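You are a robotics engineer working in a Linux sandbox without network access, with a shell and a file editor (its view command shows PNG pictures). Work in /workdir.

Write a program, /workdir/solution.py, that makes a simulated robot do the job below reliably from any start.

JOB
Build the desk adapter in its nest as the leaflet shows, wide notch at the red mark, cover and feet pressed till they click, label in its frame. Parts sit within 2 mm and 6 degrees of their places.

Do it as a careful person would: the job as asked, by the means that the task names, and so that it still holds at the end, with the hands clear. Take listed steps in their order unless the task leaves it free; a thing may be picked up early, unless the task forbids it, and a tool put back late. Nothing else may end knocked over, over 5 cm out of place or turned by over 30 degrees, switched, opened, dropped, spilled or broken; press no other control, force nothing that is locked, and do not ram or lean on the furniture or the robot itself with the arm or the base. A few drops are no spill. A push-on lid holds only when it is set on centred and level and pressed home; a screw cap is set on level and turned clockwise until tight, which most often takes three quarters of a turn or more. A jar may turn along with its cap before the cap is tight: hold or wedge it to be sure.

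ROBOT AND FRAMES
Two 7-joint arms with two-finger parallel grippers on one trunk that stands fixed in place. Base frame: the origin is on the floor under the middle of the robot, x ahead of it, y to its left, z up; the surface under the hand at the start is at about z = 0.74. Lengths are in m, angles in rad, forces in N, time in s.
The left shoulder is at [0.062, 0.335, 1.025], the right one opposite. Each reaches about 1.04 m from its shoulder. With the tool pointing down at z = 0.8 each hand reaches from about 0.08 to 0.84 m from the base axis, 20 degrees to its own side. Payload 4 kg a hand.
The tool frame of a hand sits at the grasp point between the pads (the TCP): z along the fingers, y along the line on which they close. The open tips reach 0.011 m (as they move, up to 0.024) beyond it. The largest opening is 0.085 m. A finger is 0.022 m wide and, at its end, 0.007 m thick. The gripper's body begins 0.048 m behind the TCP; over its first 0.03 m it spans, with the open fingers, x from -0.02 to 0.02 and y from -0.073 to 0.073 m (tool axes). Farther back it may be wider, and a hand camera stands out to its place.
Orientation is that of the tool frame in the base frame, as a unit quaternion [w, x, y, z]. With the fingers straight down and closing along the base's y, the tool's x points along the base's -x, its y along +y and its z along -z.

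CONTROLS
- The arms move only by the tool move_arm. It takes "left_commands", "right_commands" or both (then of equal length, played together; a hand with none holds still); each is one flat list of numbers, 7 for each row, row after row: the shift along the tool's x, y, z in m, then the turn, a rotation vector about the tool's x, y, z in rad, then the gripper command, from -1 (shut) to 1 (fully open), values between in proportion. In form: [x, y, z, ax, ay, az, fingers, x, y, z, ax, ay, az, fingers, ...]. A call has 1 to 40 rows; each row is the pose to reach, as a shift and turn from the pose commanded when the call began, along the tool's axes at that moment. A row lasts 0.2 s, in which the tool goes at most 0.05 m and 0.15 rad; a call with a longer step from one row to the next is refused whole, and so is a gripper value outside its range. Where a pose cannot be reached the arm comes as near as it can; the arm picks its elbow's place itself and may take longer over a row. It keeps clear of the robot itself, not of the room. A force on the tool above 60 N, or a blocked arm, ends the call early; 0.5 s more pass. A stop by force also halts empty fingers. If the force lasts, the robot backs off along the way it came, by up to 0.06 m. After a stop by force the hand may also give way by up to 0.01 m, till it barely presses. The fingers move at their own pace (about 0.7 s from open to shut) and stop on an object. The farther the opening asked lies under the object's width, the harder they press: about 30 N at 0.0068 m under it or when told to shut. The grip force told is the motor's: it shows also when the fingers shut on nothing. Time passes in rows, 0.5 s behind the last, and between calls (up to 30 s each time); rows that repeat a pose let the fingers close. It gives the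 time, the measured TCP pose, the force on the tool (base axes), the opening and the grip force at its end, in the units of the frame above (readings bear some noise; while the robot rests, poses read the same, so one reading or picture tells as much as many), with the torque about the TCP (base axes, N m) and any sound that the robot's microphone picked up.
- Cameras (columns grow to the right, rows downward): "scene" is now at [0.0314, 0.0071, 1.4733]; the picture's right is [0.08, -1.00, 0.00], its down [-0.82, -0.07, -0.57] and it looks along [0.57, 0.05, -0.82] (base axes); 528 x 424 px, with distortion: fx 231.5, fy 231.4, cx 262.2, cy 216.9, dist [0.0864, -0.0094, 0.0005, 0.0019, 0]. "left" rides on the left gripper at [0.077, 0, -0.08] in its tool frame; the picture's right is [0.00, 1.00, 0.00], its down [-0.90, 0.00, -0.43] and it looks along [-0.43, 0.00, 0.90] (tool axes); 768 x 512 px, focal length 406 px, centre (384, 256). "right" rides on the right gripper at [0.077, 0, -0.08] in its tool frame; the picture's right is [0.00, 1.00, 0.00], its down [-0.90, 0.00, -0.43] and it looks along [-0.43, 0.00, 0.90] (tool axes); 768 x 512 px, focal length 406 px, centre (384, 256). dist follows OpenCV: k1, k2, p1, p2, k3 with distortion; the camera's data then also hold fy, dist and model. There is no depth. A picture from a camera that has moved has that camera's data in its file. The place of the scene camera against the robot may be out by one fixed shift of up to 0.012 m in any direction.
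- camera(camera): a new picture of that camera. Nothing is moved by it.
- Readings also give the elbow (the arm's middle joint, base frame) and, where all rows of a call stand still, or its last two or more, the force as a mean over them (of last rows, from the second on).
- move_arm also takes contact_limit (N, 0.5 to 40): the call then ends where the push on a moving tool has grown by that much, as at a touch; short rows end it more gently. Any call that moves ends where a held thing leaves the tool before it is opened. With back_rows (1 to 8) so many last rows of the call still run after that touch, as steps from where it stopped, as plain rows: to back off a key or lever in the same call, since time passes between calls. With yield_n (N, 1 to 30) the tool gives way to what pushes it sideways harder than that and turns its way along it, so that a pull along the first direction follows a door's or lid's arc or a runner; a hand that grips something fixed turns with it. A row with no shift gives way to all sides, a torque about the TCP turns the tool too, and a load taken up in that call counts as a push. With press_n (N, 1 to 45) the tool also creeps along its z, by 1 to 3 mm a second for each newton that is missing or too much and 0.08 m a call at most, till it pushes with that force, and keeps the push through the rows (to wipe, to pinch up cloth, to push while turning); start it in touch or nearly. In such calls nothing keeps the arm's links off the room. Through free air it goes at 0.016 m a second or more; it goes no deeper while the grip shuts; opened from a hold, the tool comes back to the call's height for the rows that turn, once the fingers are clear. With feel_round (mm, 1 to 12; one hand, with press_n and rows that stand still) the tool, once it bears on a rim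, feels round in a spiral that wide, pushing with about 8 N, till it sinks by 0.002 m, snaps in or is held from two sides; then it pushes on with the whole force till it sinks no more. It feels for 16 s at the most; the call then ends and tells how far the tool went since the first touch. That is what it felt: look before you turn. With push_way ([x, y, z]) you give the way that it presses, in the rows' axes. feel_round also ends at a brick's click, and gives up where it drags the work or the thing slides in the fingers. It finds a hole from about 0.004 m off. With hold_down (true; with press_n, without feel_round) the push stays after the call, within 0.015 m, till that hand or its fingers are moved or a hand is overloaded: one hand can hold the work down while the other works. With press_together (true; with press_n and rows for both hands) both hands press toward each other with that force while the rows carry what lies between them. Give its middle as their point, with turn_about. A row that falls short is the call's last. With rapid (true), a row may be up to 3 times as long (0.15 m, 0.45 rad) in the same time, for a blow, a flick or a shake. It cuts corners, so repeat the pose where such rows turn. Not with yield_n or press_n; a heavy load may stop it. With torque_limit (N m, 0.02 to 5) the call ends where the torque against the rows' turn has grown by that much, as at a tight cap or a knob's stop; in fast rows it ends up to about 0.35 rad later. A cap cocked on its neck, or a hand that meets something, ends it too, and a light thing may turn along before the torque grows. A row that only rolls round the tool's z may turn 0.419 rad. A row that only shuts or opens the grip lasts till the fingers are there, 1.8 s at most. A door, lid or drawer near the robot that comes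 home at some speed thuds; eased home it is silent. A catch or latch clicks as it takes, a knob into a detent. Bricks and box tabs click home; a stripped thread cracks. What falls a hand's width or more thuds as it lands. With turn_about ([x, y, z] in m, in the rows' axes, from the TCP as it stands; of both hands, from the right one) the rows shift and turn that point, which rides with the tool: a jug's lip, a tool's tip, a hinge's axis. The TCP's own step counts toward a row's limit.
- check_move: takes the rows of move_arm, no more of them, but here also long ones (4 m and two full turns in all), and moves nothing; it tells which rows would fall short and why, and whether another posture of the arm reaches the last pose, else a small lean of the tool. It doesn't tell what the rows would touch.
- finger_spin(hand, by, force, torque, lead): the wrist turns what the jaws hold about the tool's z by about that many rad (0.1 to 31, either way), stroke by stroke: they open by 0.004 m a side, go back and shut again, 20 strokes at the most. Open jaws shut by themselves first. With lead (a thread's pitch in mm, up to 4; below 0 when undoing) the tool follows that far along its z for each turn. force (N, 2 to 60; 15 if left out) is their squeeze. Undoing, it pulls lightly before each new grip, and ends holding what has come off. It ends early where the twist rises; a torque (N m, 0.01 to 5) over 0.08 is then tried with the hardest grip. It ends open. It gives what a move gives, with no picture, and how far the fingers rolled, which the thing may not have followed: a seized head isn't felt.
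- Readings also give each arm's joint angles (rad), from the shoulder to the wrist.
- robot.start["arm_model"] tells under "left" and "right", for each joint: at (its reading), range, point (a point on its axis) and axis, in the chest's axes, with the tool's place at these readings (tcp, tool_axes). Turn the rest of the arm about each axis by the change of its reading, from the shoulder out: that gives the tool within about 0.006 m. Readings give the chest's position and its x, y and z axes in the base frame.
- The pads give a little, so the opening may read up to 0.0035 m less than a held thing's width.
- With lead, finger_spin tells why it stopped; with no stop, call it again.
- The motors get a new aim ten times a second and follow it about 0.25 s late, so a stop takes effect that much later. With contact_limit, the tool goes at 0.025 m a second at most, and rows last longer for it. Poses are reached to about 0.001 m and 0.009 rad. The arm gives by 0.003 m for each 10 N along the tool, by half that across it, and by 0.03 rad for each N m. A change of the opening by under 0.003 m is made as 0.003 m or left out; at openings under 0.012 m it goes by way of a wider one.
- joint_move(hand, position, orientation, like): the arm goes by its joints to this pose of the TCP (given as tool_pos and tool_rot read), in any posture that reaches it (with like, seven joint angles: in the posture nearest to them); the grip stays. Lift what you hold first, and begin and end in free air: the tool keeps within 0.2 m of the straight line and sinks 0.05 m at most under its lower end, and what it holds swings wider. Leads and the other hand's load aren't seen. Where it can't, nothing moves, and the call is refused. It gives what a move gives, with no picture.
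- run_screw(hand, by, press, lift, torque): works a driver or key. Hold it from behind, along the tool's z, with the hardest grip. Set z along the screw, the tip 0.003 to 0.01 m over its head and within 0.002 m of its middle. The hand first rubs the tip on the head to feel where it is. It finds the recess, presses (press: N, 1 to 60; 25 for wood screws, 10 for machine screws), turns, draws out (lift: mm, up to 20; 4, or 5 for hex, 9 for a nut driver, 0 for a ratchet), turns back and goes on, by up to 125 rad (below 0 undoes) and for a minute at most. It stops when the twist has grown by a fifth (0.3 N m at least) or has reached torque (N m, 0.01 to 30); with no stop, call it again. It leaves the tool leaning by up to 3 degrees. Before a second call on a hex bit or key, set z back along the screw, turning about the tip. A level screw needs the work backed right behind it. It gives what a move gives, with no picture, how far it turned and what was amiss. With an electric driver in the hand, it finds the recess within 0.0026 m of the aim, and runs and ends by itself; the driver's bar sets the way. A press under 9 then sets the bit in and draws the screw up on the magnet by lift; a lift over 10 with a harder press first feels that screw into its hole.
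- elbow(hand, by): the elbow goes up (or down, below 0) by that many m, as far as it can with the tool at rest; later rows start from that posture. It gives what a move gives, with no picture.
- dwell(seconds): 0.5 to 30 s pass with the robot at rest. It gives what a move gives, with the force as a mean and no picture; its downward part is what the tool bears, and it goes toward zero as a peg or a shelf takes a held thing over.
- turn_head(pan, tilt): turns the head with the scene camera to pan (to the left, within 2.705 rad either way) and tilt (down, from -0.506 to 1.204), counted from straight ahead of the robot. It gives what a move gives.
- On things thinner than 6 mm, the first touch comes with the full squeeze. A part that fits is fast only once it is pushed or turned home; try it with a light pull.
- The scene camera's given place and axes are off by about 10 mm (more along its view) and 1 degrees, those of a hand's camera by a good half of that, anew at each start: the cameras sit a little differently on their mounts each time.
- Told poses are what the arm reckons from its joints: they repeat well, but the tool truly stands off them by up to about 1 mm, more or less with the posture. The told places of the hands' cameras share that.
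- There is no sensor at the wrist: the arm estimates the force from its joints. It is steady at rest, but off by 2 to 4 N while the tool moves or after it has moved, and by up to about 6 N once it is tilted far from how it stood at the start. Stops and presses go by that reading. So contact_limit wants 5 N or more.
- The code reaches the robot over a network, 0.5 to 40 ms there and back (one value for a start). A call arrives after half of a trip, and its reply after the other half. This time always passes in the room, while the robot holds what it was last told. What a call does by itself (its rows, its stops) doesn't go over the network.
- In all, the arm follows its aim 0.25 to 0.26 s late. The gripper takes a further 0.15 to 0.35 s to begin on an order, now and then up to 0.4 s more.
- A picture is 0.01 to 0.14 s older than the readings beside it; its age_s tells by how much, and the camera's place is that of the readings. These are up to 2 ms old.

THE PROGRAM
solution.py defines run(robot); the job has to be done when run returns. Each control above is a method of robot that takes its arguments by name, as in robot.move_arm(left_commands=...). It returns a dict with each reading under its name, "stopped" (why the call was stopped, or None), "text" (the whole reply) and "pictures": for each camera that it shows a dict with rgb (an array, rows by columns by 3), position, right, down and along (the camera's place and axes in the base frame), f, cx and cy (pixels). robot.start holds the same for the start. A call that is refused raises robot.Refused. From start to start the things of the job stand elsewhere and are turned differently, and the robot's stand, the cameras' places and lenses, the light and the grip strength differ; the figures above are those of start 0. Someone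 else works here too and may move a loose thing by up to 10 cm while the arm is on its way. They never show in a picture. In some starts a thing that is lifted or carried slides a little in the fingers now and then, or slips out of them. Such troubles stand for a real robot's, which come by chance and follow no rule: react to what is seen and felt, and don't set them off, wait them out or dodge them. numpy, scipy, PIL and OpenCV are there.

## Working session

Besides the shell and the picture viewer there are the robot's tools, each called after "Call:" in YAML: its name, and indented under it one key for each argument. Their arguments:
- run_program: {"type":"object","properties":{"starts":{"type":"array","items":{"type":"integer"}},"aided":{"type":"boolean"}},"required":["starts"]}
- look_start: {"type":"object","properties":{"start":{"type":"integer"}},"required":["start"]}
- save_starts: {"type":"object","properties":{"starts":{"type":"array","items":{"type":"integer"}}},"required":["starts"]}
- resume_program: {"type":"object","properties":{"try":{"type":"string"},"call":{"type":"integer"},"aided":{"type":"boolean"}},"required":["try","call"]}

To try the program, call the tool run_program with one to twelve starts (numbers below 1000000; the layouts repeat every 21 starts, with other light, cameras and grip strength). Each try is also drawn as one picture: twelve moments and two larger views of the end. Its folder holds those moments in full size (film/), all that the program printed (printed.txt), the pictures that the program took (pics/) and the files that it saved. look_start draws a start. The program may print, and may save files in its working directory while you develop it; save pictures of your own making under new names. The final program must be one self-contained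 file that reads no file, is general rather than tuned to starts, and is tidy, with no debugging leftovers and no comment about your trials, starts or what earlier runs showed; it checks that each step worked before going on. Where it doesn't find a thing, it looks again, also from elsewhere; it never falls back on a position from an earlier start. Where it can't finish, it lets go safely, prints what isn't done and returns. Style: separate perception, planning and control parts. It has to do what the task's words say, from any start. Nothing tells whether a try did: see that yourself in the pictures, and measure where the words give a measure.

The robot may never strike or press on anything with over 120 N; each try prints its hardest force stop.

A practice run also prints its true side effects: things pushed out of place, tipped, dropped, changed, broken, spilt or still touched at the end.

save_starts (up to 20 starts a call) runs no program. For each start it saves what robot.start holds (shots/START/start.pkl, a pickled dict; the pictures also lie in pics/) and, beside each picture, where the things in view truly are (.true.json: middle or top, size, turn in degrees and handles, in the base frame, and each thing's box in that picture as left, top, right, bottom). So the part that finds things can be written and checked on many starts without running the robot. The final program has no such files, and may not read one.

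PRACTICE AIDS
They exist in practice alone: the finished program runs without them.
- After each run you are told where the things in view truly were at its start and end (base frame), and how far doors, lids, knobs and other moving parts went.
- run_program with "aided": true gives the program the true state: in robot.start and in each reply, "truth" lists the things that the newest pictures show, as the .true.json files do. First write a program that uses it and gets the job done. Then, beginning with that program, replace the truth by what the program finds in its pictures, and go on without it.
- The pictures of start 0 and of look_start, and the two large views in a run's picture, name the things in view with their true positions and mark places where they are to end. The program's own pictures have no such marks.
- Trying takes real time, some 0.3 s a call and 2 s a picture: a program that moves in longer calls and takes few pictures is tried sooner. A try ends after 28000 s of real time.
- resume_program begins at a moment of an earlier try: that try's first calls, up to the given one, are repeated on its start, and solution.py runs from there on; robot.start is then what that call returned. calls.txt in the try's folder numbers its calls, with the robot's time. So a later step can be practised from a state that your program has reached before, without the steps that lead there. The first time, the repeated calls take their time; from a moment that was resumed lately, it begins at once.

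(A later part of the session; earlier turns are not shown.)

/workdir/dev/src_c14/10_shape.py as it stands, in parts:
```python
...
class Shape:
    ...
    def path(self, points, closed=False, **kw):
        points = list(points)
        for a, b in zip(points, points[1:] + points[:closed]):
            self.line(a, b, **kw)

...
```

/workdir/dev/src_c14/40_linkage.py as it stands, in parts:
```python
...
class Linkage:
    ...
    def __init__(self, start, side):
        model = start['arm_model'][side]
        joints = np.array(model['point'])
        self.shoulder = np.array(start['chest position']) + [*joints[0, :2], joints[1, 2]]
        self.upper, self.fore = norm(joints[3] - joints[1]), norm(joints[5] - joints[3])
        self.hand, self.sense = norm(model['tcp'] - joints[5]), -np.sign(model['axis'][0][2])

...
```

Call:
run_program:
  starts: [234,235,236,237,238,239]

```text
start 234: the program ran to its end; ended at 861 s after 495 calls; force stops 0; side effects: none; picture: runs/070_start234/film.png
truly, at the start (base frame, m): lower shell middle [0.794, -0.209, 0.749], turned -165.0 degrees; shield channel middle [0.785, 0.043, 0.752], turned -93.0 degrees; finished circuit board middle [0.494, -0.148, 0.75], turned -49.0 degrees; grey inlet middle [0.56, -0.244, 0.752], turned -147.0 degrees; orange output block middle [0.795, -0.063, 0.752], turned -53.0 degrees; blue thermal pad middle [0.664, 0.248, 0.759], turned -97.0 degrees; copper shield can middle [0.474, 0.045, 0.752], turned -161.0 degrees; rating label middle [0.47, 0.345, 0.816], turned -80.0 degrees; desk adapter cover middle [0.488, 0.196, 0.75], turned 174.0 degrees; rubber foot middle [0.528, 0.029, 0.746], turned 110.0 degrees; rubber foot middle [0.589, 0.007, 0.746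], turned -43.0 degrees; rubber foot middle [0.563, 0.114, 0.746], turned 119.0 degrees; label feeder middle [0.524, 0.355, 0.777], turned -80.0 degrees; small parts holder middle [0.669, 0.293, 0.749], turned -97.0 degrees
truly, at the end (base frame, m): lower shell middle [0.661, 0.085, 0.761], turned -90.0 degrees; rating label middle [0.661, 0.084, 0.791], turned -89.0 degrees; desk adapter cover middle [0.661, 0.085, 0.78], turned -90.0 degrees; rubber foot middle [0.612, 0.104, 0.793], turned 16.0 degrees; rubber foot middle [0.71, 0.066, 0.793], turned -117.0 degrees; rubber foot middle [0.612, 0.066, 0.793], turned -124.0 degrees; rubber foot middle [0.71, 0.104, 0.793], turned 121.0 degrees; label feeder middle [0.524, 0.355, 0.777], turned -80.0 degrees; mains inlet middle [0.582, 0.508, 0.758], turned -90.0 degrees; brown capacitor middle [0.646, 0.521, 0.764], turned -90.0 degrees; pink parts holder middle [0.65, 0.553, 0.745], turned -90.0 degrees; yellow transformer middle [0.712, 0.515, 0.762], turned -90.0 degrees; small parts holder middle [0.669, 0.293, 0.749], turned -97.0 degrees; heat sink middle [0.712, 0.595, 0.762], turned -90.0 degrees

start 235: the program ran to its end; ended at 602 s after 379 calls; force stops 0; side effects: none; picture: runs/070_start235/film.png
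truly, at the start (base frame, m): lower shell middle [0.61, -0.178, 0.749], turned 4.0 degrees; shield channel middle [0.417, 0.028, 0.752], turned -98.0 degrees; finished circuit board middle [0.564, 0.23, 0.75], turned -100.0 degrees; grey inlet middle [0.542, -0.219, 0.752], turned 40.0 degrees; orange output block middle [0.741, 0.05, 0.752], turned 94.0 degrees; blue thermal pad middle [0.715, 0.195, 0.759], turned -90.0 degrees; copper shield can middle [0.688, -0.154, 0.752], turned 57.0 degrees; rating label middle [0.45, 0.361, 0.816], turned -80.0 degrees; desk adapter cover middle [0.447, 0.142, 0.75], turned 170.0 degrees; rubber foot middle [0.751, 0.131, 0.746], turned 126.0 degrees; rubber foot middle [0.718, 0.055, 0.746], turned -25.0 degrees; rubber foot middle [0.71, 0.357, 0.746], turned -58.0 degrees; rubber foot middle [0.646, 0.171, 0.746], turned -174.0 degrees; label feeder middle [0.504, 0.37, 0.777], turned -80.0 degrees; small parts holder middle [0.715, 0.24, 0.749], turned -90.0 degrees; leaflet middle [0.889, 0.085, 0.873], turned -90.0 degrees
truly, at the end (base frame, m): lower shell middle [0.611, 0.085, 0.761], turned -90.0 degrees; rating label middle [0.611, 0.085, 0.791], turned -90.0 degrees; desk adapter cover middle [0.611, 0.085, 0.78], turned -90.0 degrees; rubber foot middle [0.66, 0.066, 0.793], turned -9.0 degrees; rubber foot middle [0.562, 0.065, 0.793], turned -36.0 degrees; rubber foot middle [0.561, 0.103, 0.793], turned -150.0 degrees; rubber foot middle [0.659, 0.104, 0.793], turned 94.0 degrees; label feeder middle [0.504, 0.37, 0.777], turned -80.0 degrees; mains inlet middle [0.532, 0.508, 0.758], turned -90.0 degrees; brown capacitor middle [0.596, 0.521, 0.764], turned -90.0 degrees; pink parts holder middle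 [0.6, 0.553, 0.745], turned -90.0 degrees; yellow transformer middle [0.662, 0.515, 0.762], turned -90.0 degrees; heat sink middle [0.662, 0.595, 0.762], turned -90.0 degrees

start 236: the program ran to its end; ended at 741 s after 430 calls; force stops 0; side effects: none; picture: runs/070_start236/film.png
truly, at the start (base frame, m): lower shell middle [0.416, 0.04, 0.749], turned 109.0 degrees; shield channel middle [0.626, -0.104, 0.752], turned 146.0 degrees; finished circuit board middle [0.711, -0.009, 0.75], turned -105.0 degrees; grey inlet middle [0.473, -0.092, 0.752], turned -81.0 degrees; orange output block middle [0.461, -0.047, 0.752], turned 14.0 degrees; blue thermal pad middle [0.702, 0.234, 0.759], turned -86.0 degrees; copper shield can middle [0.741, 0.123, 0.752], turned -178.0 degrees; rating label middle [0.485, 0.432, 0.816], turned -105.0 degrees; desk adapter cover middle [0.529, 0.275, 0.75], turned -86.0 degrees; rubber foot middle [0.385, 0.219, 0.746], turned -58.0 degrees; rubber foot middle [0.636, 0.288, 0.746], turned -50.0 degrees; rubber foot middle [0.433, 0.241, 0.746], turned -67.0 degrees; rubber foot middle [0.766, 0.363, 0.746], turned -57.0 degrees; label feeder middle [0.538, 0.418, 0.777], turned -105.0 degrees; mains inlet middle [0.532, 0.558, 0.758], turned -90.0 degrees; brown capacitor middle [0.596, 0.571, 0.764], turned -90.0 degrees
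truly, at the end (base frame, m): lower shell middle [0.611, 0.134, 0.761], turned -90.0 degrees; grey inlet middle [0.665, 0.134, 0.767], turned -90.0 degrees; rating label middle [0.611, 0.134, 0.791], turned -89.0 degrees; desk adapter cover middle [0.611, 0.134, 0.78], turned -90.0 degrees; rubber foot middle [0.66, 0.115, 0.793], turned -149.0 degrees; rubber foot middle [0.562, 0.153, 0.793], turned -47.0 degrees; rubber foot middle [0.562, 0.115, 0.793], turned -157.0 degrees; rubber foot middle [0.66, 0.153, 0.793], turned -101.0 degrees; label feeder middle [0.538, 0.418, 0.777], turned -105.0 degrees; mains inlet middle [0.532, 0.558, 0.758], turned -90.0 degrees; brown capacitor middle [0.596, 0.571, 0.764], turned -90.0 degrees; blue film capacitor middle [0.532, 0.648, 0.757], turned -90.0 degrees; pink parts holder middle [0.6, 0.603, 0.745], turned -90.0 degrees; yellow transformer middle [0.662, 0.565, 0.762], turned -90.0 degrees; heat sink middle [0.662, 0.645, 0.762], turned -90.0 degrees; small parts holder middle [0.699, 0.279, 0.749], turned -86.0 degrees

start 237: the program ran to its end; ended at 536 s after 332 calls; force stops 0; side effects: none; picture: runs/070_start237/film.png
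truly, at the start (base frame, m): lower shell middle [0.537, -0.354, 0.749], turned 95.0 degrees; shield channel middle [0.782, -0.294, 0.752], turned 85.0 degrees; finished circuit board middle [0.467, -0.022, 0.75], turned -173.0 degrees; grey inlet middle [0.472, -0.165, 0.752], turned 55.0 degrees; orange output block middle [0.645, -0.229, 0.752], turned -92.0 degrees; blue thermal pad middle [0.683, 0.11, 0.759], turned -94.0 degrees; copper shield can middle [0.733, -0.178, 0.752], turned 117.0 degrees; rating label middle [0.478, 0.246, 0.816], turned -58.0 degrees; desk adapter cover middle [0.555, 0.113, 0.75], turned -84.0 degrees; rubber foot middle [0.384, -0.005, 0.746], turned 132.0 degrees; rubber foot middle [0.719, 0.269, 0.746], turned -118.0 degrees; rubber foot middle [0.738, -0.011, 0.746], turned 13.0 degrees; rubber foot middle [0.756, 0.2, 0.746], turned -159.0 degrees; label feeder middle [0.525, 0.275, 0.777], turned -58.0 degrees; small parts holder middle [0.686, 0.155, 0.749], turned -94.0 degrees; mains inlet middle [0.532, 0.408, 0.758], turned -90.0 degrees
truly, at the end (base frame, m): lower shell middle [0.611, -0.015, 0.761], turned -90.0 degrees; grey inlet middle [0.664, -0.015, 0.767], turned -90.0 degrees; rating label middle [0.611, -0.016, 0.791], turned -89.0 degrees; desk adapter cover middle [0.611, -0.015, 0.78], turned -90.0 degrees; rubber foot middle [0.66, -0.034, 0.793], turned 40.0 degrees; rubber foot middle [0.562, -0.035, 0.793], turned 150.0 degrees; rubber foot middle [0.562, 0.003, 0.793], turned -32.0 degrees; rubber foot middle [0.66, 0.004, 0.793], turned -134.0 degrees; green capacitor middle [0.532, 0.453, 0.76], turned -90.0 degrees; mains inlet middle [0.532, 0.408, 0.758], turned -90.0 degrees; blue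 film capacitor middle [0.532, 0.498, 0.757], turned -90.0 degrees; brown capacitor middle [0.596, 0.421, 0.764], turned -90.0 degrees; label feeder middle [0.525, 0.275, 0.777], turned -58.0 degrees; green capacitor middle [0.596, 0.501, 0.76], turned -90.0 degrees; pink parts holder middle [0.6, 0.453, 0.745], turned -90.0 degrees; yellow transformer middle [0.662, 0.415, 0.762], turned -90.0 degrees

start 238: the program ran to its end; ended at 664 s after 403 calls; force stops 0; side effects: none; picture: runs/070_start238/film.png
truly, at the start (base frame, m): lower shell middle [0.557, 0.021, 0.749], turned -170.0 degrees; shield channel middle [0.35, 0.095, 0.752], turned 140.0 degrees; finished circuit board middle [0.718, 0.056, 0.75], turned -38.0 degrees; grey inlet middle [0.622, -0.177, 0.752], turned 57.0 degrees; orange output block middle [0.575, -0.178, 0.752], turned -97.0 degrees; blue thermal pad middle [0.726, 0.282, 0.759], turned -89.0 degrees; copper shield can middle [0.549, -0.127, 0.752], turned -13.0 degrees; rating label middle [0.511, 0.48, 0.816], turned -79.0 degrees; desk adapter cover middle [0.537, 0.316, 0.75], turned -94.0 degrees; rubber foot middle [0.456, 0.196, 0.746], turned -33.0 degrees; rubber foot middle [0.378, 0.302, 0.746], turned -162.0 degrees; rubber foot middle [0.77, 0.442, 0.746], turned 89.0 degrees; rubber foot middle [0.497, 0.162, 0.746], turned -176.0 degrees; label feeder middle [0.565, 0.491, 0.777], turned -79.0 degrees; small parts holder middle [0.726, 0.327, 0.749], turned -89.0 degrees; mains inlet middle [0.532, 0.608, 0.758], turned -90.0 degrees
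truly, at the end (base frame, m): lower shell middle [0.611, 0.185, 0.761], turned -90.0 degrees; rating label middle [0.611, 0.184, 0.791], turned -90.0 degrees; desk adapter cover middle [0.611, 0.185, 0.78], turned -90.0 degrees; rubber foot middle [0.561, 0.166, 0.793], turned -120.0 degrees; rubber foot middle [0.562, 0.204, 0.793], turned 108.0 degrees; rubber foot middle [0.659, 0.166, 0.793], turned -59.0 degrees; rubber foot middle [0.66, 0.204, 0.793], turned 96.0 degrees; label feeder middle [0.565, 0.491, 0.777], turned -79.0 degrees; mains inlet middle [0.532, 0.608, 0.758], turned -90.0 degrees; green capacitor middle [0.532, 0.653, 0.76], turned -90.0 degrees; pink parts holder middle [0.6, 0.653, 0.745], turned -90.0 degrees; yellow transformer middle [0.662, 0.615, 0.762], turned -90.0 degrees; small parts holder middle [0.726, 0.327, 0.749], turned -89.0 degrees

start 239: the program ran to its end; ended at 631 s after 382 calls; force stops 0; side effects: none; picture: runs/070_start239/film.png
truly, at the start (base frame, m): lower shell middle [0.49, 0.012, 0.749], turned 92.0 degrees; shield channel middle [0.722, -0.005, 0.752], turned -66.0 degrees; finished circuit board middle [0.513, -0.166, 0.75], turned 162.0 degrees; grey inlet middle [0.606, 0.027, 0.752], turned -2.0 degrees; orange output block middle [0.627, -0.12, 0.752], turned 59.0 degrees; blue thermal pad middle [0.675, 0.254, 0.759], turned -83.0 degrees; copper shield can middle [0.789, -0.119, 0.752], turned 130.0 degrees; rating label middle [0.491, 0.365, 0.816], turned -85.0 degrees; desk adapter cover middle [0.401, 0.147, 0.75], turned 14.0 degrees; rubber foot middle [0.548, 0.238, 0.746], turned 148.0 degrees; rubber foot middle [0.745, 0.129, 0.746], turned 130.0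 degrees; rubber foot middle [0.737, 0.173, 0.746], turned 104.0 degrees; label feeder middle [0.546, 0.369, 0.777], turned -85.0 degrees; small parts holder middle [0.67, 0.299, 0.749], turned -83.0 degrees; mains inlet middle [0.532, 0.558, 0.758], turned -90.0 degrees; brown capacitor middle [0.596, 0.571, 0.764], turned -90.0 degrees
truly, at the end (base frame, m): lower shell middle [0.611, 0.134, 0.761], turned -90.0 degrees; grey inlet middle [0.664, 0.134, 0.767], turned -90.0 degrees; rating label middle [0.612, 0.134, 0.791], turned -89.0 degrees; desk adapter cover middle [0.611, 0.134, 0.78], turned -90.0 degrees; rubber foot middle [0.66, 0.115, 0.793], turned -65.0 degrees; rubber foot middle [0.66, 0.153, 0.793], turned 56.0 degrees; rubber foot middle [0.562, 0.154, 0.793], turned -142.0 degrees; rubber foot middle [0.562, 0.116, 0.793], turned 128.0 degrees; label feeder middle [0.546, 0.369, 0.777], turned -85.0 degrees; mains inlet middle [0.532, 0.558, 0.758], turned -90.0 degrees; brown capacitor middle [0.596, 0.571, 0.764], turned -90.0 degrees; blue film capacitor middle [0.532, 0.648, 0.757], turned -90.0 degrees; pink parts holder middle [0.6, 0.603, 0.745], turned -90.0 degrees; yellow transformer middle [0.662, 0.565, 0.762], turned -90.0 degrees; heat sink middle [0.662, 0.645, 0.762], turned -90.0 degrees; small parts holder middle [0.67, 0.299, 0.749], turned -83.0 degrees
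```

```bash
cd /workdir; for s in 234 235 236 237 238 239; do echo "== $s: $(cat runs/070_start$s/printed.txt | head -5)"; done; ls runs/070_start234 runs/070_start234/film; ls runs/070_start234/pics | wc -l; ls runs/070_start234/pics | tail -4; head -5 runs/070_start234/calls.txt; grep -v "move_arm$\|camera$" runs/070_start234/calls.txt | head
```

```text
== 234: 
== 235: 
== 236: 
== 237: 
== 238: 
== 239: 
runs/070_start234:
calls.txt
film
film.png
pics
printed.txt
solution.py

runs/070_start234/film:
00_0s.png
01_25s.png
02_84s.png
03_111s.png
04_141s.png
05_202s.png
06_263s.png
07_370s.png
08_461s.png
09_570s.png
10_806s.png
11_861s.png
300
519_left.json
519_left.png
543_left.json
543_left.png
1 4.9 s move_arm
2 6.2 s move_arm
3 11.0 s move_arm
4 12.3 s move_arm
5 12.3 s camera
154 321.8 s joint_move
433 757.0 s joint_move
477 826.8 s joint_move
```

View /workdir/runs/070_start234/film.png

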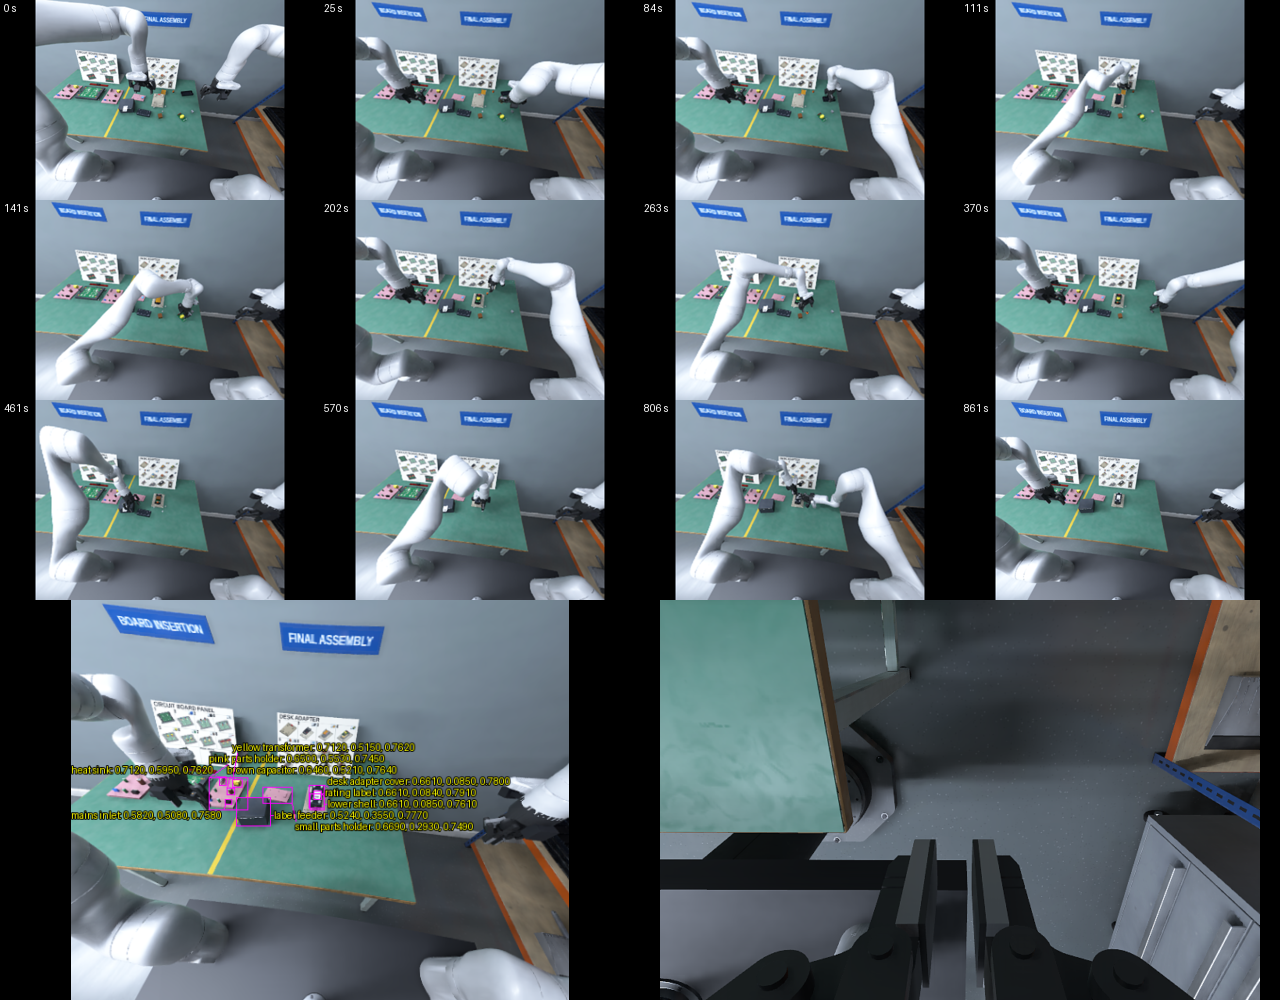

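```bash
cd /workdir/dev; cat ../runs/070_start234/pics/543_left.json | head -c 600; echo; cat > t52.py <<'EOF'
"""t52.py run start:x,y ...: top views of the work (after the pad, before the cover, at the end) from the program's own pictures"""
import sys,glob,json,cv2,numpy as np,os
def load(f):
    j=json.load(open(f[:-4]+'.json')); return j,cv2.imread(f)
def proj(j,P):
    d=P-np.array(j['position']); z=d@j['along']; return np.stack([j['f']*(d@j['right'])/z+j['cx'],j['f']*(d@j['down'])/z+j['cy']],-1),z
rows=[]
for a in sys.argv[2:]:
    s,c=a.split(':'); x,y=map(float,c.split(',')); fs=sorted(glob.glob('/workdir/runs/%s_start%s/pics/*_[lr]*.png'%(sys.argv[1],s)),key=lambda f:int(os.path.basename(f).split('_')[0]))
    pick={}
    for f in fs:
        j,im=load(f)
        for name,z in(('pad',0.783),('can',0.785),('end',0.791)):
            uv,d=proj(j,np.array([x,y,z])); u,v=uv.astype(int)
            if not(0.05<d<0.2 and 130<u<640 and 60<v<400): continue
            b,g,r=im[v-6:v+6,u-6:u+6].reshape(-1,3).mean(0)
            if name=='pad' and b>1.35*r and b>100 or name=='can' and r>1.2*g and g>1.1*b and r<2*g or name=='end': pick.setdefault(name,[]).append(f)
    row=[]
    for name in('pad','can','end'):
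        if name not in pick: row.append(np.zeros((260,420,3),'u1')); continue
        f=pick[name][-1]
        if name!='end':
            n=lambda f:int(os.path.basename(f).split('_')[0]); L=pick[name]; f=[g for g in L if n(g)<n(L[0])+12][-1]
        j,im=load(f); Y,X=np.mgrid[0.0525:-0.0525:260j,-0.085:0.085:420j]
        uv,_=proj(j,np.stack([x+X,y+Y,0*X+(0.775 if name!='end' else 0.79)],-1))
        o=cv2.remap(im,uv.astype('f4'),None,cv2.INTER_CUBIC); o=(255*(o/255.)**0.8).astype('u1')
        row.append(cv2.putText(o,s+' '+os.path.basename(f)[:3],(4,16),0,.5,(0,255,255),1))
    rows.append(np.hstack(row))
cv2.imwrite('v.png',np.vstack(rows))
EOF
python t52.py 070 234:.661,.085 235:.611,.085 236:.611,.134 237:.611,-.015 238:.611,.185 239:.611,.134
```

```text
{"position": [0.7194, 0.0848, 0.9402], "right": [-0.0034, -1.0, -0.0009], "down": [-0.901, 0.0027, 0.4337], "along": [-0.4337, 0.0024, -0.9011], "f": 406.4, "cx": 384.0, "cy": 256.0, "age_s": 0.043}
```

View /workdir/dev/v.png

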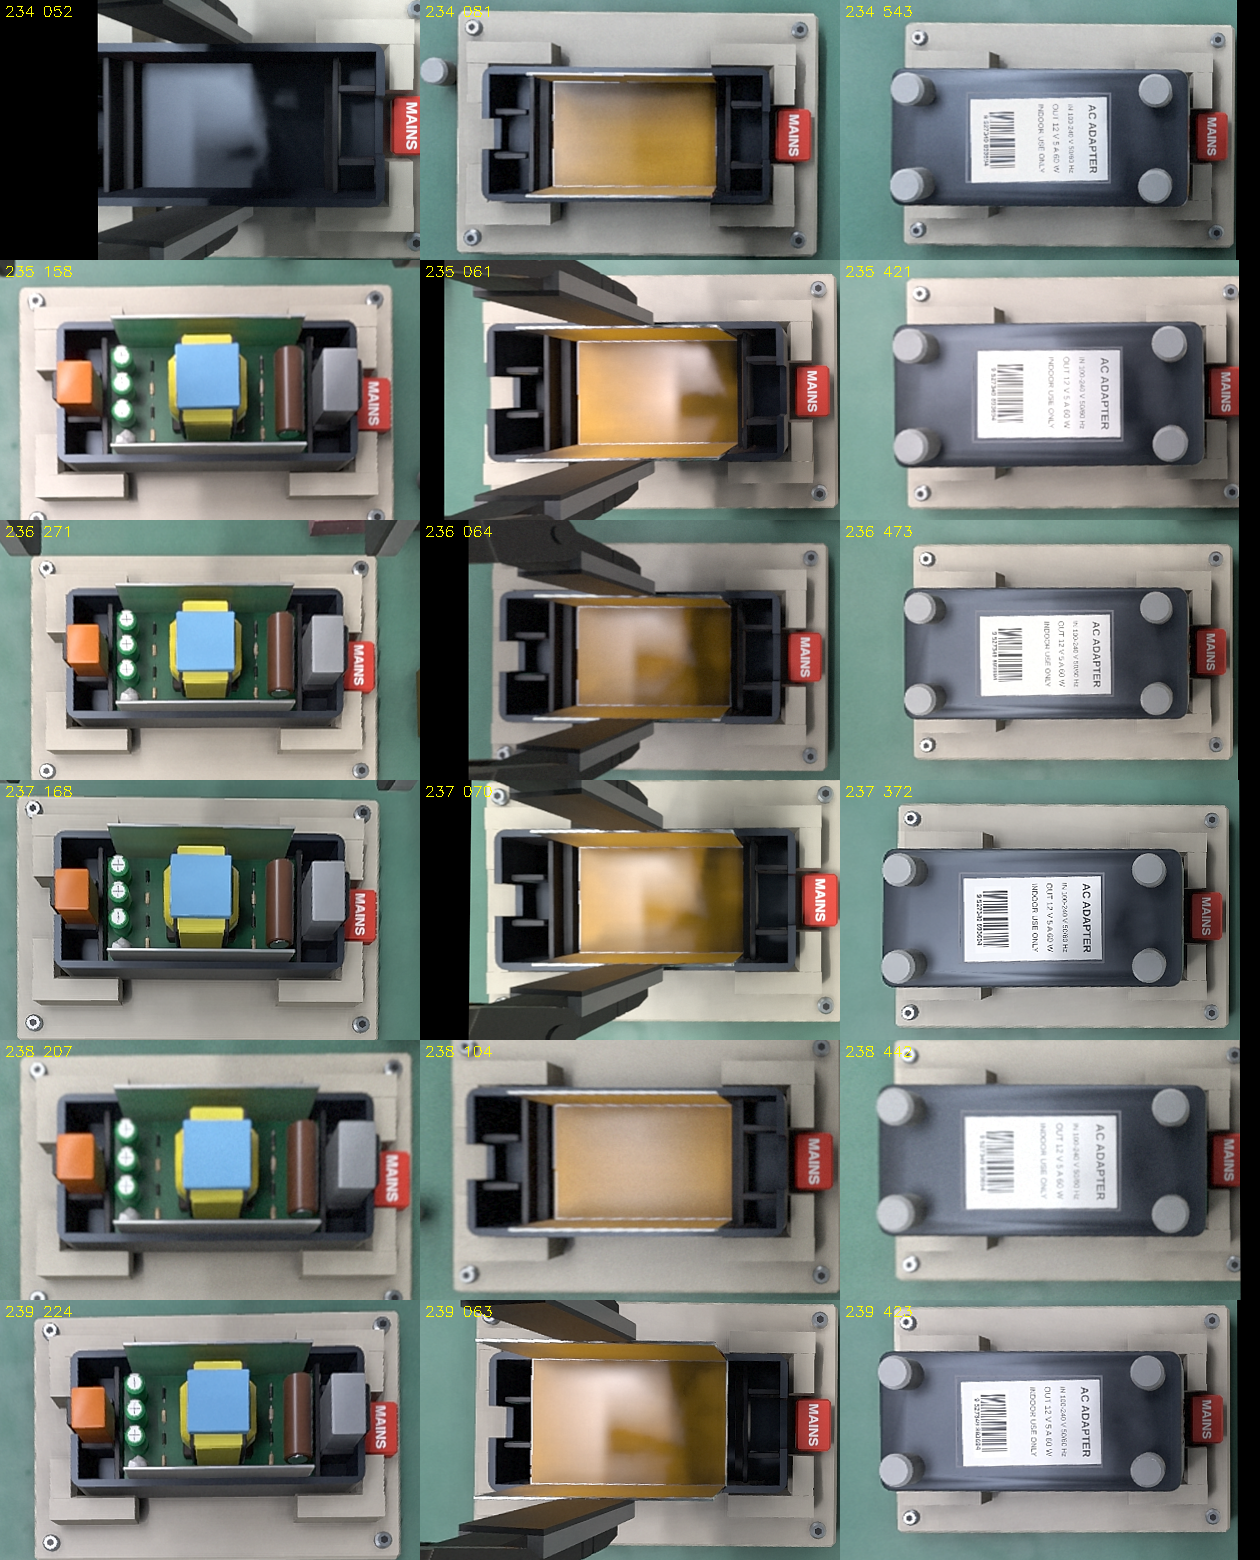

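```bash
cd /workdir/dev; cat > t52.py <<'EOF'
"""t52.py run start:x,y ...: top views of the work (after the pad, before the cover, at the end) from the program's own pictures"""
import sys,glob,json,cv2,numpy as np,os
def load(f):
    j=json.load(open(f[:-4]+'.json')); return j,cv2.imread(f)
def proj(j,P):
    d=P-np.array(j['position']); z=d@j['along']; return np.stack([j['f']*(d@j['right'])/z+j['cx'],j['f']*(d@j['down'])/z+j['cy']],-1),z
num=lambda f:int(os.path.basename(f).split('_')[0])
def top(f,x,y,z,w=420,h=260,hx=0.085,hy=0.0525):
    j,im=load(f); Y,X=np.mgrid[hy:-hy:h*1j,-hx:hx:w*1j]
    return cv2.remap(im,proj(j,np.stack([x+X,y+Y,0*X+z],-1))[0].astype('f4'),None,cv2.INTER_CUBIC)
rows=[]
for a in sys.argv[2:]:
    s,c=a.split(':'); x,y=map(float,c.split(',')); fs=sorted(glob.glob('/workdir/runs/%s_start%s/pics/*_[lr]*.png'%(sys.argv[1],s)),key=num)
    pick={'pad':[],'can':[],'end':[]}
    for f in fs:
        j,im=load(f); uv,d=proj(j,np.array([x,y,0.785])); u,v=uv.astype(int)
        if not(0.05<d<0.2 and 130<u<640 and 60<v<400): continue
        b,g,r=im[v-6:v+6,u-6:u+6].reshape(-1,3).mean(0); pick['end'].append(f)
        if d>0.13 and b>1.3*r and g>1.2*r and b>130 and not pick['can']: pick['pad'].append(f)
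        if d>0.13 and pick['pad'] and r>1.1*g and g>1.05*b and (not pick['can'] or num(f)<num(pick['can'][0])+22): pick['can'].append(f)
    row=[]
    for name,L in pick.items():
        if not L: row.append(np.zeros((260,420,3),'u1')); continue
        o=top(L[-1],x,y,0.79 if name=='end' else 0.775); o=(255*(o/255.)**0.8).astype('u1')
        row.append(cv2.putText(o,s+' %d'%num(L[-1]),(4,16),0,.5,(0,255,255),1))
    rows.append(np.hstack(row))
    g=top(pick['end'][-1],x,y,0.79,1001,701,0.05,0.035).mean(2); m=g>(np.percentile(g[250:450,300:700],80)+np.median(g[300:400,:80]))/2
    n,lab,st,ce=cv2.connectedComponentsWithStats(cv2.morphologyEx(np.uint8(m),cv2.MORPH_OPEN,np.ones((11,11)))); l,t,w,h=st[1+st[1:,4].argmax(),:4]
    out=[]
    for prof,lo,hi in((g[t+h//2-110:t+h//2+110].mean(0),l,l+w),(g[:,l+w//2-60:l+w//2+60].mean(1),t,t+h)):
        d=np.gradient(prof); e0=lo-8+d[lo-8:lo+12].argmax(); e1=hi-12+d[hi-12:hi+8].argmin()
        sm=np.convolve(prof,np.ones(3)/3,'same'); ridge=sm-np.maximum(np.roll(sm,8),np.roll(sm,-8))
        f0=e0-50+ridge[e0-50:e0-5].argmax(); f1=e1+6+ridge[e1+6:e1+50].argmax()
        out.append('gaps %.1f %.1f (%.0f,%.0f) off %.1f'%((e0-f0)/10,(f1-e1)/10,ridge[f0],ridge[f1],((e0-f0)-(f1-e1))/20))
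    print(s,' | '.join(out))
cv2.imwrite('v.png',np.vstack(rows))
EOF
python t52.py 070 234:.661,.085 235:.611,.085 236:.611,.134 237:.611,-.015 238:.611,.185 239:.611,.134
```

```text
234 gaps 1.7 1.3 (29,42) off 0.2 | gaps 2.2 3.0 (9,-1) off -0.4
235 gaps 2.1 2.8 (9,0) off -0.3 | gaps 2.0 1.5 (1,41) off 0.2
236 gaps 1.8 1.2 (14,33) off 0.3 | gaps 1.8 3.1 (21,1) off -0.7
237 gaps 2.1 1.2 (18,40) off 0.5 | gaps 1.7 3.5 (28,1) off -0.9
238 gaps 1.8 1.4 (11,24) off 0.2 | gaps 1.9 3.6 (17,1) off -0.8
239 gaps 2.3 2.1 (21,0) off 0.1 | gaps 2.0 3.3 (10,2) off -0.7
```

View /workdir/dev/v.png

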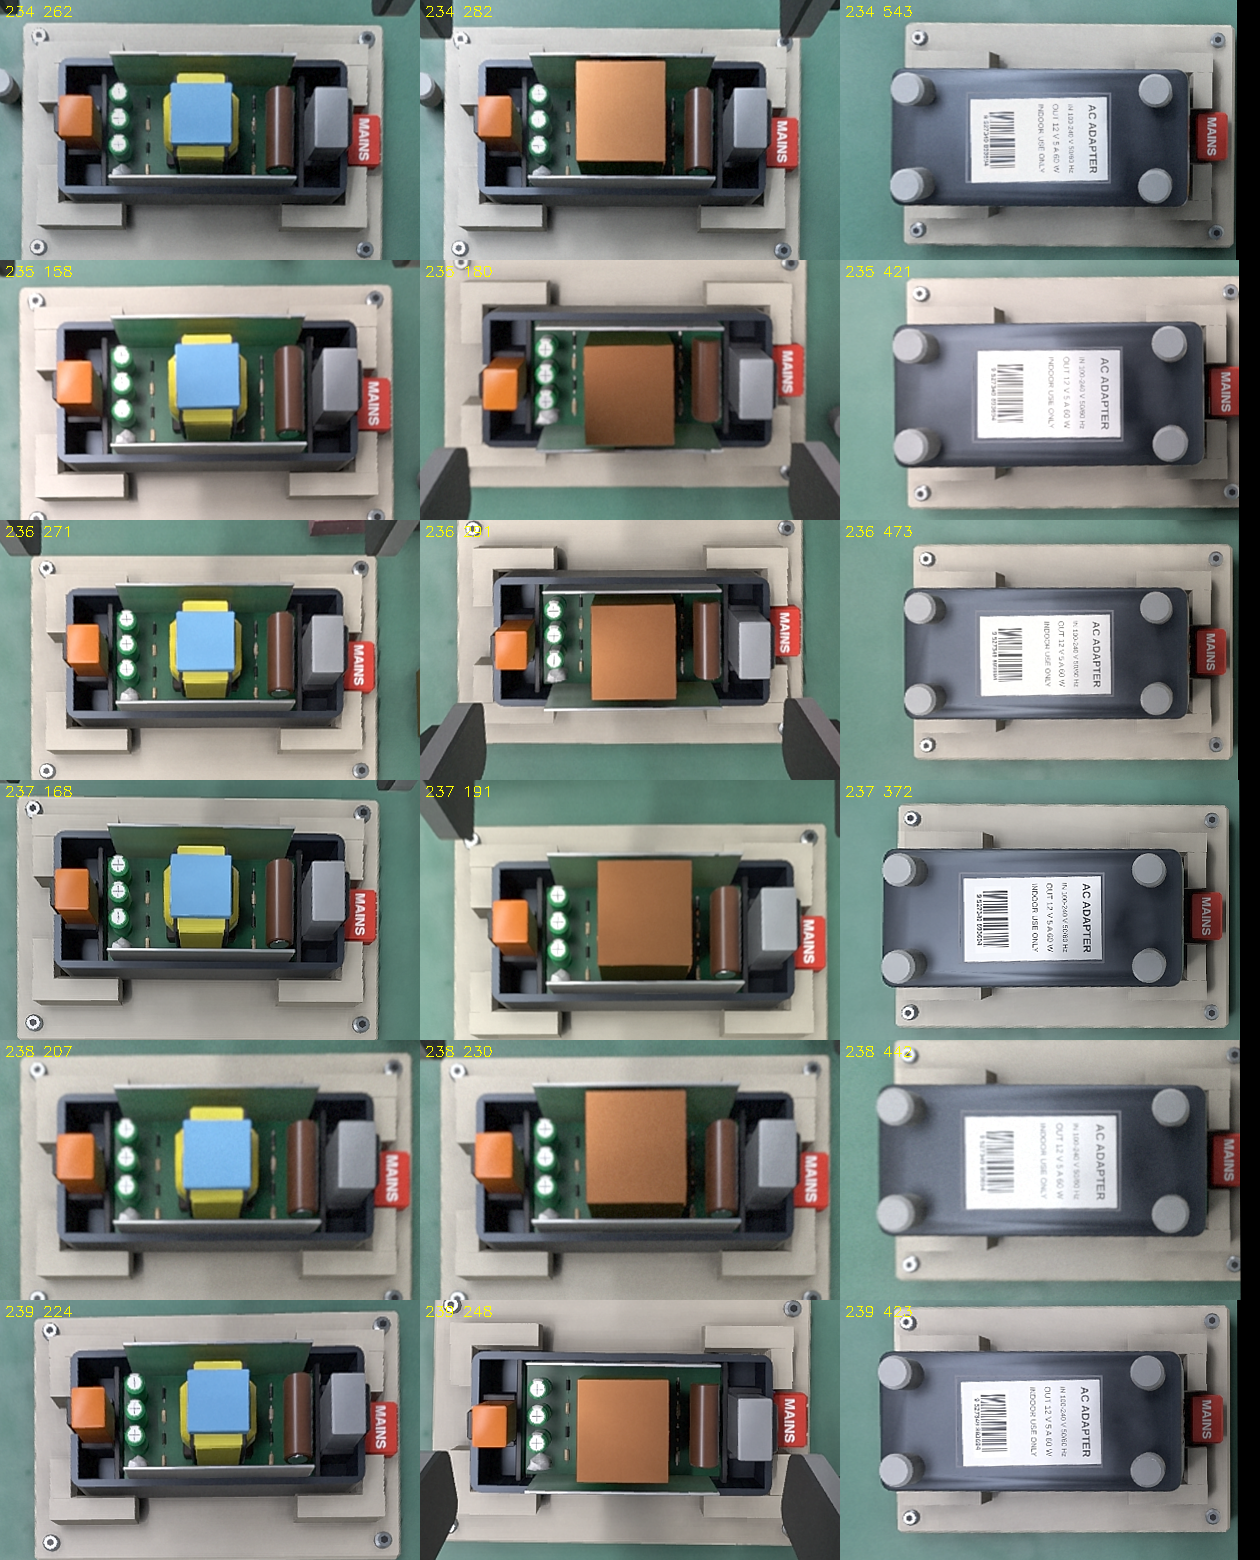

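Call:
run_program:
  starts: [240,241,242,243,244,245]

```text
start 240: the program ran to its end; ended at 584 s after 372 calls; force stops 0; side effects: none; picture: runs/071_start240/film.png
truly, at the start (base frame, m): lower shell middle [0.526, -0.036, 0.749], turned -177.0 degrees; shield channel middle [0.716, -0.245, 0.752], turned -31.0 degrees; finished circuit board middle [0.723, -0.036, 0.75], turned -98.0 degrees; grey inlet middle [0.461, -0.146, 0.752], turned 168.0 degrees; orange output block middle [0.586, -0.103, 0.752], turned 23.0 degrees; blue thermal pad middle [0.722, 0.181, 0.759], turned -96.0 degrees; copper shield can middle [0.432, -0.007, 0.752], turned 106.0 degrees; rating label middle [0.517, 0.336, 0.816], turned -84.0 degrees; desk adapter cover middle [0.595, 0.199, 0.75], turned -64.0 degrees; rubber foot middle [0.738, 0.043, 0.746], turned -105.0 degrees; rubber foot middle [0.405, 0.237, 0.746], turned 113.0 degrees; rubber foot middle [0.508, 0.06, 0.746], turned 52.0 degrees; rubber foot middle [0.68, 0.383, 0.746], turned -105.0 degrees; label feeder middle [0.571, 0.341, 0.777], turned -84.0 degrees; mains inlet middle [0.532, 0.508, 0.758], turned -90.0 degrees; brown capacitor middle [0.596, 0.521, 0.764], turned -90.0 degrees
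truly, at the end (base frame, m): lower shell middle [0.611, 0.085, 0.761], turned -90.0 degrees; rating label middle [0.611, 0.084, 0.791], turned -90.0 degrees; desk adapter cover middle [0.611, 0.085, 0.78], turned -90.0 degrees; rubber foot middle [0.66, 0.103, 0.793], turned -96.0 degrees; rubber foot middle [0.659, 0.065, 0.793], turned 21.0 degrees; rubber foot middle [0.562, 0.104, 0.793], turned 33.0 degrees; rubber foot middle [0.561, 0.066, 0.793], turned 119.0 degrees; mains inlet middle [0.532, 0.508, 0.758], turned -90.0 degrees; green capacitor middle [0.532, 0.553, 0.76], turned -90.0 degrees; label feeder middle [0.571, 0.341, 0.777], turned -84.0 degrees; blue film capacitor middle [0.532, 0.598, 0.757], turned -90.0 degrees; brown capacitor middle [0.596, 0.521, 0.764], turned -90.0 degrees; pink parts holder middle [0.6, 0.553, 0.745], turned -90.0 degrees; green capacitor middle [0.596, 0.601, 0.76], turned -90.0 degrees; yellow transformer middle [0.662, 0.515, 0.762], turned -90.0 degrees; heat sink middle [0.662, 0.595, 0.762], turned -90.0 degrees

start 241: the program ran to its end; ended at 705 s after 407 calls; force stops 0; side effects: none; picture: runs/071_start241/film.png
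truly, at the start (base frame, m): lower shell middle [0.525, -0.196, 0.749], turned -51.0 degrees; shield channel middle [0.613, -0.366, 0.752], turned -176.0 degrees; finished circuit board middle [0.539, -0.352, 0.75], turned -10.0 degrees; grey inlet middle [0.657, -0.258, 0.752], turned 21.0 degrees; orange output block middle [0.455, -0.051, 0.752], turned -178.0 degrees; blue thermal pad middle [0.715, 0.095, 0.759], turned -90.0 degrees; copper shield can middle [0.712, -0.145, 0.752], turned -111.0 degrees; rating label middle [0.456, 0.235, 0.816], turned -72.0 degrees; desk adapter cover middle [0.45, 0.089, 0.75], turned 63.0 degrees; rubber foot middle [0.604, 0.144, 0.746], turned -68.0 degrees; rubber foot middle [0.502, 0.001, 0.746], turned -10.0 degrees; rubber foot middle [0.663, 0.302, 0.746], turned -39.0 degrees; rubber foot middle [0.627, 0.212, 0.746], turned 104.0 degrees; label feeder middle [0.509, 0.253, 0.777], turned -72.0 degrees; small parts holder middle [0.715, 0.14, 0.749], turned -90.0 degrees; mains inlet middle [0.532, 0.408, 0.758], turned -90.0 degrees
truly, at the end (base frame, m): lower shell middle [0.611, -0.015, 0.761], turned -90.0 degrees; rating label middle [0.611, -0.016, 0.791], turned -89.0 degrees; desk adapter cover middle [0.611, -0.015, 0.78], turned -90.0 degrees; rubber foot middle [0.66, -0.034, 0.793], turned -112.0 degrees; rubber foot middle [0.562, -0.035, 0.793], turned 11.0 degrees; rubber foot middle [0.659, 0.004, 0.793], turned -127.0 degrees; rubber foot middle [0.561, 0.003, 0.793], turned 101.0 degrees; green capacitor middle [0.532, 0.453, 0.76], turned -90.0 degrees; mains inlet middle [0.532, 0.408, 0.758], turned -90.0 degrees; blue film capacitor middle [0.532, 0.498, 0.757], turned -90.0 degrees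; brown capacitor middle [0.596, 0.421, 0.764], turned -90.0 degrees; label feeder middle [0.509, 0.253, 0.777], turned -72.0 degrees; green capacitor middle [0.596, 0.501, 0.76], turned -90.0 degrees; pink parts holder middle [0.6, 0.453, 0.745], turned -90.0 degrees; yellow transformer middle [0.662, 0.415, 0.762], turned -90.0 degrees; heat sink middle [0.662, 0.495, 0.762], turned -90.0 degrees

start 242: the program ran to its end; ended at 672 s after 414 calls; force stops 0; side effects: none; picture: runs/071_start242/film.png
truly, at the start (base frame, m): lower shell middle [0.587, -0.045, 0.749], turned -54.0 degrees; shield channel middle [0.473, 0.163, 0.752], turned -8.0 degrees; finished circuit board middle [0.446, 0.033, 0.75], turned 76.0 degrees; grey inlet middle [0.727, 0.046, 0.752], turned -73.0 degrees; orange output block middle [0.531, -0.166, 0.752], turned -78.0 degrees; blue thermal pad middle [0.717, 0.25, 0.759], turned -100.0 degrees; copper shield can middle [0.699, -0.029, 0.752], turned -27.0 degrees; rating label middle [0.497, 0.4, 0.816], turned -74.0 degrees; desk adapter cover middle [0.488, 0.256, 0.75], turned -89.0 degrees; rubber foot middle [0.67, 0.392, 0.746], turned 71.0 degrees; rubber foot middle [0.782, 0.414, 0.746], turned -25.0 degrees; rubber foot middle [0.595, 0.215, 0.746], turned -98.0 degrees; rubber foot middle [0.725, 0.199, 0.746], turned -93.0 degrees; label feeder middle [0.55, 0.415, 0.777], turned -74.0 degrees; mains inlet middle [0.532, 0.558, 0.758], turned -90.0 degrees; small parts holder middle [0.725, 0.294, 0.749], turned -100.0 degrees
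truly, at the end (base frame, m): lower shell middle [0.611, 0.134, 0.761], turned -90.0 degrees; rating label middle [0.61, 0.135, 0.791], turned -91.0 degrees; desk adapter cover middle [0.611, 0.134, 0.78], turned -90.0 degrees; rubber foot middle [0.66, 0.115, 0.793], turned -70.0 degrees; rubber foot middle [0.66, 0.153, 0.793], turned -179.0 degrees; rubber foot middle [0.562, 0.116, 0.793], turned -167.0 degrees; rubber foot middle [0.562, 0.154, 0.793], turned 177.0 degrees; label feeder middle [0.55, 0.415, 0.777], turned -74.0 degrees; mains inlet middle [0.532, 0.558, 0.758], turned -90.0 degrees; brown capacitor middle [0.596, 0.571, 0.764], turned -90.0 degrees; blue film capacitor middle [0.532, 0.648, 0.757], turned -90.0 degrees; pink parts holder middle [0.6, 0.603, 0.745], turned -90.0 degrees; yellow transformer middle [0.662, 0.565, 0.762], turned -90.0 degrees; heat sink middle [0.662, 0.645, 0.762], turned -90.0 degrees

start 243: the program ran to its end; ended at 857 s after 481 calls; force stops 0; side effects: none; picture: runs/071_start243/film.png
truly, at the start (base frame, m): lower shell middle [0.373, -0.097, 0.749], turned 169.0 degrees; shield channel middle [0.622, -0.113, 0.752], turned 92.0 degrees; finished circuit board middle [0.676, -0.011, 0.75], turned -144.0 degrees; grey inlet middle [0.484, 0.024, 0.752], turned 99.0 degrees; orange output block middle [0.763, -0.027, 0.752], turned -66.0 degrees; blue thermal pad middle [0.709, 0.278, 0.759], turned -57.0 degrees; copper shield can middle [0.468, -0.045, 0.752], turned -138.0 degrees; rating label middle [0.471, 0.388, 0.816], turned -90.0 degrees; desk adapter cover middle [0.505, 0.236, 0.75], turned 89.0 degrees; rubber foot middle [0.59, 0.28, 0.746], turned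 -83.0 degrees; rubber foot middle [0.43, 0.402, 0.746], turned -138.0 degrees; rubber foot middle [0.445, 0.175, 0.746], turned -133.0 degrees; label feeder middle [0.526, 0.388, 0.777], turned -90.0 degrees; small parts holder middle [0.684, 0.316, 0.749], turned -57.0 degrees; mains inlet middle [0.532, 0.558, 0.758], turned -90.0 degrees
truly, at the end (base frame, m): lower shell middle [0.611, 0.134, 0.761], turned -90.0 degrees; rating label middle [0.611, 0.135, 0.791], turned -91.0 degrees; desk adapter cover middle [0.611, 0.134, 0.78], turned -90.0 degrees; rubber foot middle [0.562, 0.115, 0.793], turned -34.0 degrees; rubber foot middle [0.66, 0.116, 0.793], turned -69.0 degrees; rubber foot middle [0.562, 0.153, 0.793], turned 135.0 degrees; rubber foot middle [0.66, 0.154, 0.793], turned 118.0 degrees; label feeder middle [0.526, 0.388, 0.777], turned -90.0 degrees; mains inlet middle [0.532, 0.558, 0.758], turned -90.0 degrees; brown capacitor middle [0.596, 0.571, 0.764], turned -90.0 degrees; blue film capacitor middle [0.532, 0.648, 0.757], turned -90.0 degrees; pink parts holder middle [0.6, 0.603, 0.745], turned -90.0 degrees; yellow transformer middle [0.662, 0.565, 0.762], turned -90.0 degrees; heat sink middle [0.662, 0.645, 0.762], turned -90.0 degrees; small parts holder middle [0.684, 0.316, 0.749], turned -57.0 degrees

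start 244: the program ran to its end; ended at 572 s after 370 calls; force stops 0; side effects: none; picture: runs/071_start244/film.png
truly, at the start (base frame, m): lower shell middle [0.538, -0.159, 0.749], turned 75.0 degrees; shield channel middle [0.563, -0.268, 0.752], turned 121.0 degrees; finished circuit board middle [0.746, -0.088, 0.75], turned 113.0 degrees; grey inlet middle [0.711, -0.192, 0.752], turned -6.0 degrees; orange output block middle [0.481, -0.049, 0.752], turned 148.0 degrees; blue thermal pad middle [0.77, 0.133, 0.759], turned -93.0 degrees; copper shield can middle [0.66, -0.33, 0.752], turned 3.0 degrees; rating label middle [0.555, 0.306, 0.816], turned -85.0 degrees; desk adapter cover middle [0.542, 0.162, 0.75], turned 168.0 degrees; rubber foot middle [0.499, 0.324, 0.746], turned -5.0 degrees; rubber foot middle [0.653, 0.136, 0.746], turned 161.0 degrees; rubber foot middle [0.687, 0.2, 0.746], turned -55.0 degrees; label feeder middle [0.61, 0.311, 0.777], turned -85.0 degrees; small parts holder middle [0.772, 0.177, 0.749], turned -93.0 degrees; mains inlet middle [0.582, 0.458, 0.758], turned -90.0 degrees; brown capacitor middle [0.646, 0.471, 0.764], turned -90.0 degrees
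truly, at the end (base frame, m): lower shell middle [0.661, 0.035, 0.761], turned -90.0 degrees; rating label middle [0.661, 0.034, 0.791], turned -90.0 degrees; desk adapter cover middle [0.661, 0.035, 0.78], turned -90.0 degrees; rubber foot middle [0.71, 0.054, 0.793], turned -52.0 degrees; rubber foot middle [0.612, 0.016, 0.793], turned 64.0 degrees; rubber foot middle [0.71, 0.016, 0.793], turned -79.0 degrees; rubber foot middle [0.612, 0.054, 0.793], turned -148.0 degrees; mains inlet middle [0.582, 0.458, 0.758], turned -90.0 degrees; blue film capacitor middle [0.582, 0.548, 0.757], turned -90.0 degrees; label feeder middle [0.61, 0.311, 0.777], turned -85.0 degrees; brown capacitor middle [0.646, 0.471, 0.764], turned -90.0 degrees; pink parts holder middle [0.65, 0.503, 0.745], turned -90.0 degrees; yellow transformer middle [0.712, 0.465, 0.762], turned -90.0 degrees; heat sink middle [0.712, 0.545, 0.762], turned -90.0 degrees

start 245: the program ran to its end; ended at 773 s after 469 calls; force stops 0; side effects: none; picture: runs/071_start245/film.png
truly, at the start (base frame, m): lower shell middle [0.58, -0.018, 0.749], turned -92.0 degrees; shield channel middle [0.854, -0.103, 0.752], turned -166.0 degrees; finished circuit board middle [0.407, -0.065, 0.75], turned -111.0 degrees; grey inlet middle [0.441, 0.117, 0.752], turned -174.0 degrees; orange output block middle [0.459, 0.061, 0.752], turned 1.0 degrees; blue thermal pad middle [0.682, 0.227, 0.759], turned -113.0 degrees; copper shield can middle [0.502, -0.107, 0.752], turned 101.0 degrees; rating label middle [0.498, 0.422, 0.816], turned -76.0 degrees; desk adapter cover middle [0.513, 0.267, 0.75], turned -86.0 degrees; rubber foot middle [0.372, 0.148, 0.746], turned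 177.0 degrees; rubber foot middle [0.48, 0.097, 0.746], turned -52.0 degrees; rubber foot middle [0.453, 0.371, 0.746], turned 64.0 degrees; rubber foot middle [0.604, 0.263, 0.746], turned -138.0 degrees; label feeder middle [0.551, 0.436, 0.777], turned -76.0 degrees; mains inlet middle [0.532, 0.558, 0.758], turned -90.0 degrees; small parts holder middle [0.7, 0.269, 0.749], turned -113.0 degrees
truly, at the end (base frame, m): lower shell middle [0.611, 0.134, 0.761], turned -90.0 degrees; rating label middle [0.611, 0.135, 0.791], turned -89.0 degrees; desk adapter cover middle [0.611, 0.134, 0.78], turned -90.0 degrees; rubber foot middle [0.66, 0.116, 0.793], turned 82.0 degrees; rubber foot middle [0.66, 0.154, 0.793], turned -143.0 degrees; rubber foot middle [0.562, 0.153, 0.793], turned 147.0 degrees; rubber foot middle [0.562, 0.115, 0.793], turned 79.0 degrees; label feeder middle [0.551, 0.436, 0.777], turned -76.0 degrees; mains inlet middle [0.532, 0.558, 0.758], turned -90.0 degrees; green capacitor middle [0.532, 0.603, 0.76], turned -90.0 degrees; brown capacitor middle [0.596, 0.571, 0.764], turned -90.0 degrees; blue film capacitor middle [0.532, 0.648, 0.757], turned -90.0 degrees; pink parts holder middle [0.6, 0.603, 0.745], turned -90.0 degrees; yellow transformer middle [0.662, 0.565, 0.762], turned -90.0 degrees; heat sink middle [0.662, 0.645, 0.762], turned -90.0 degrees; small parts holder middle [0.7, 0.269, 0.749], turned -113.0 degrees
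```

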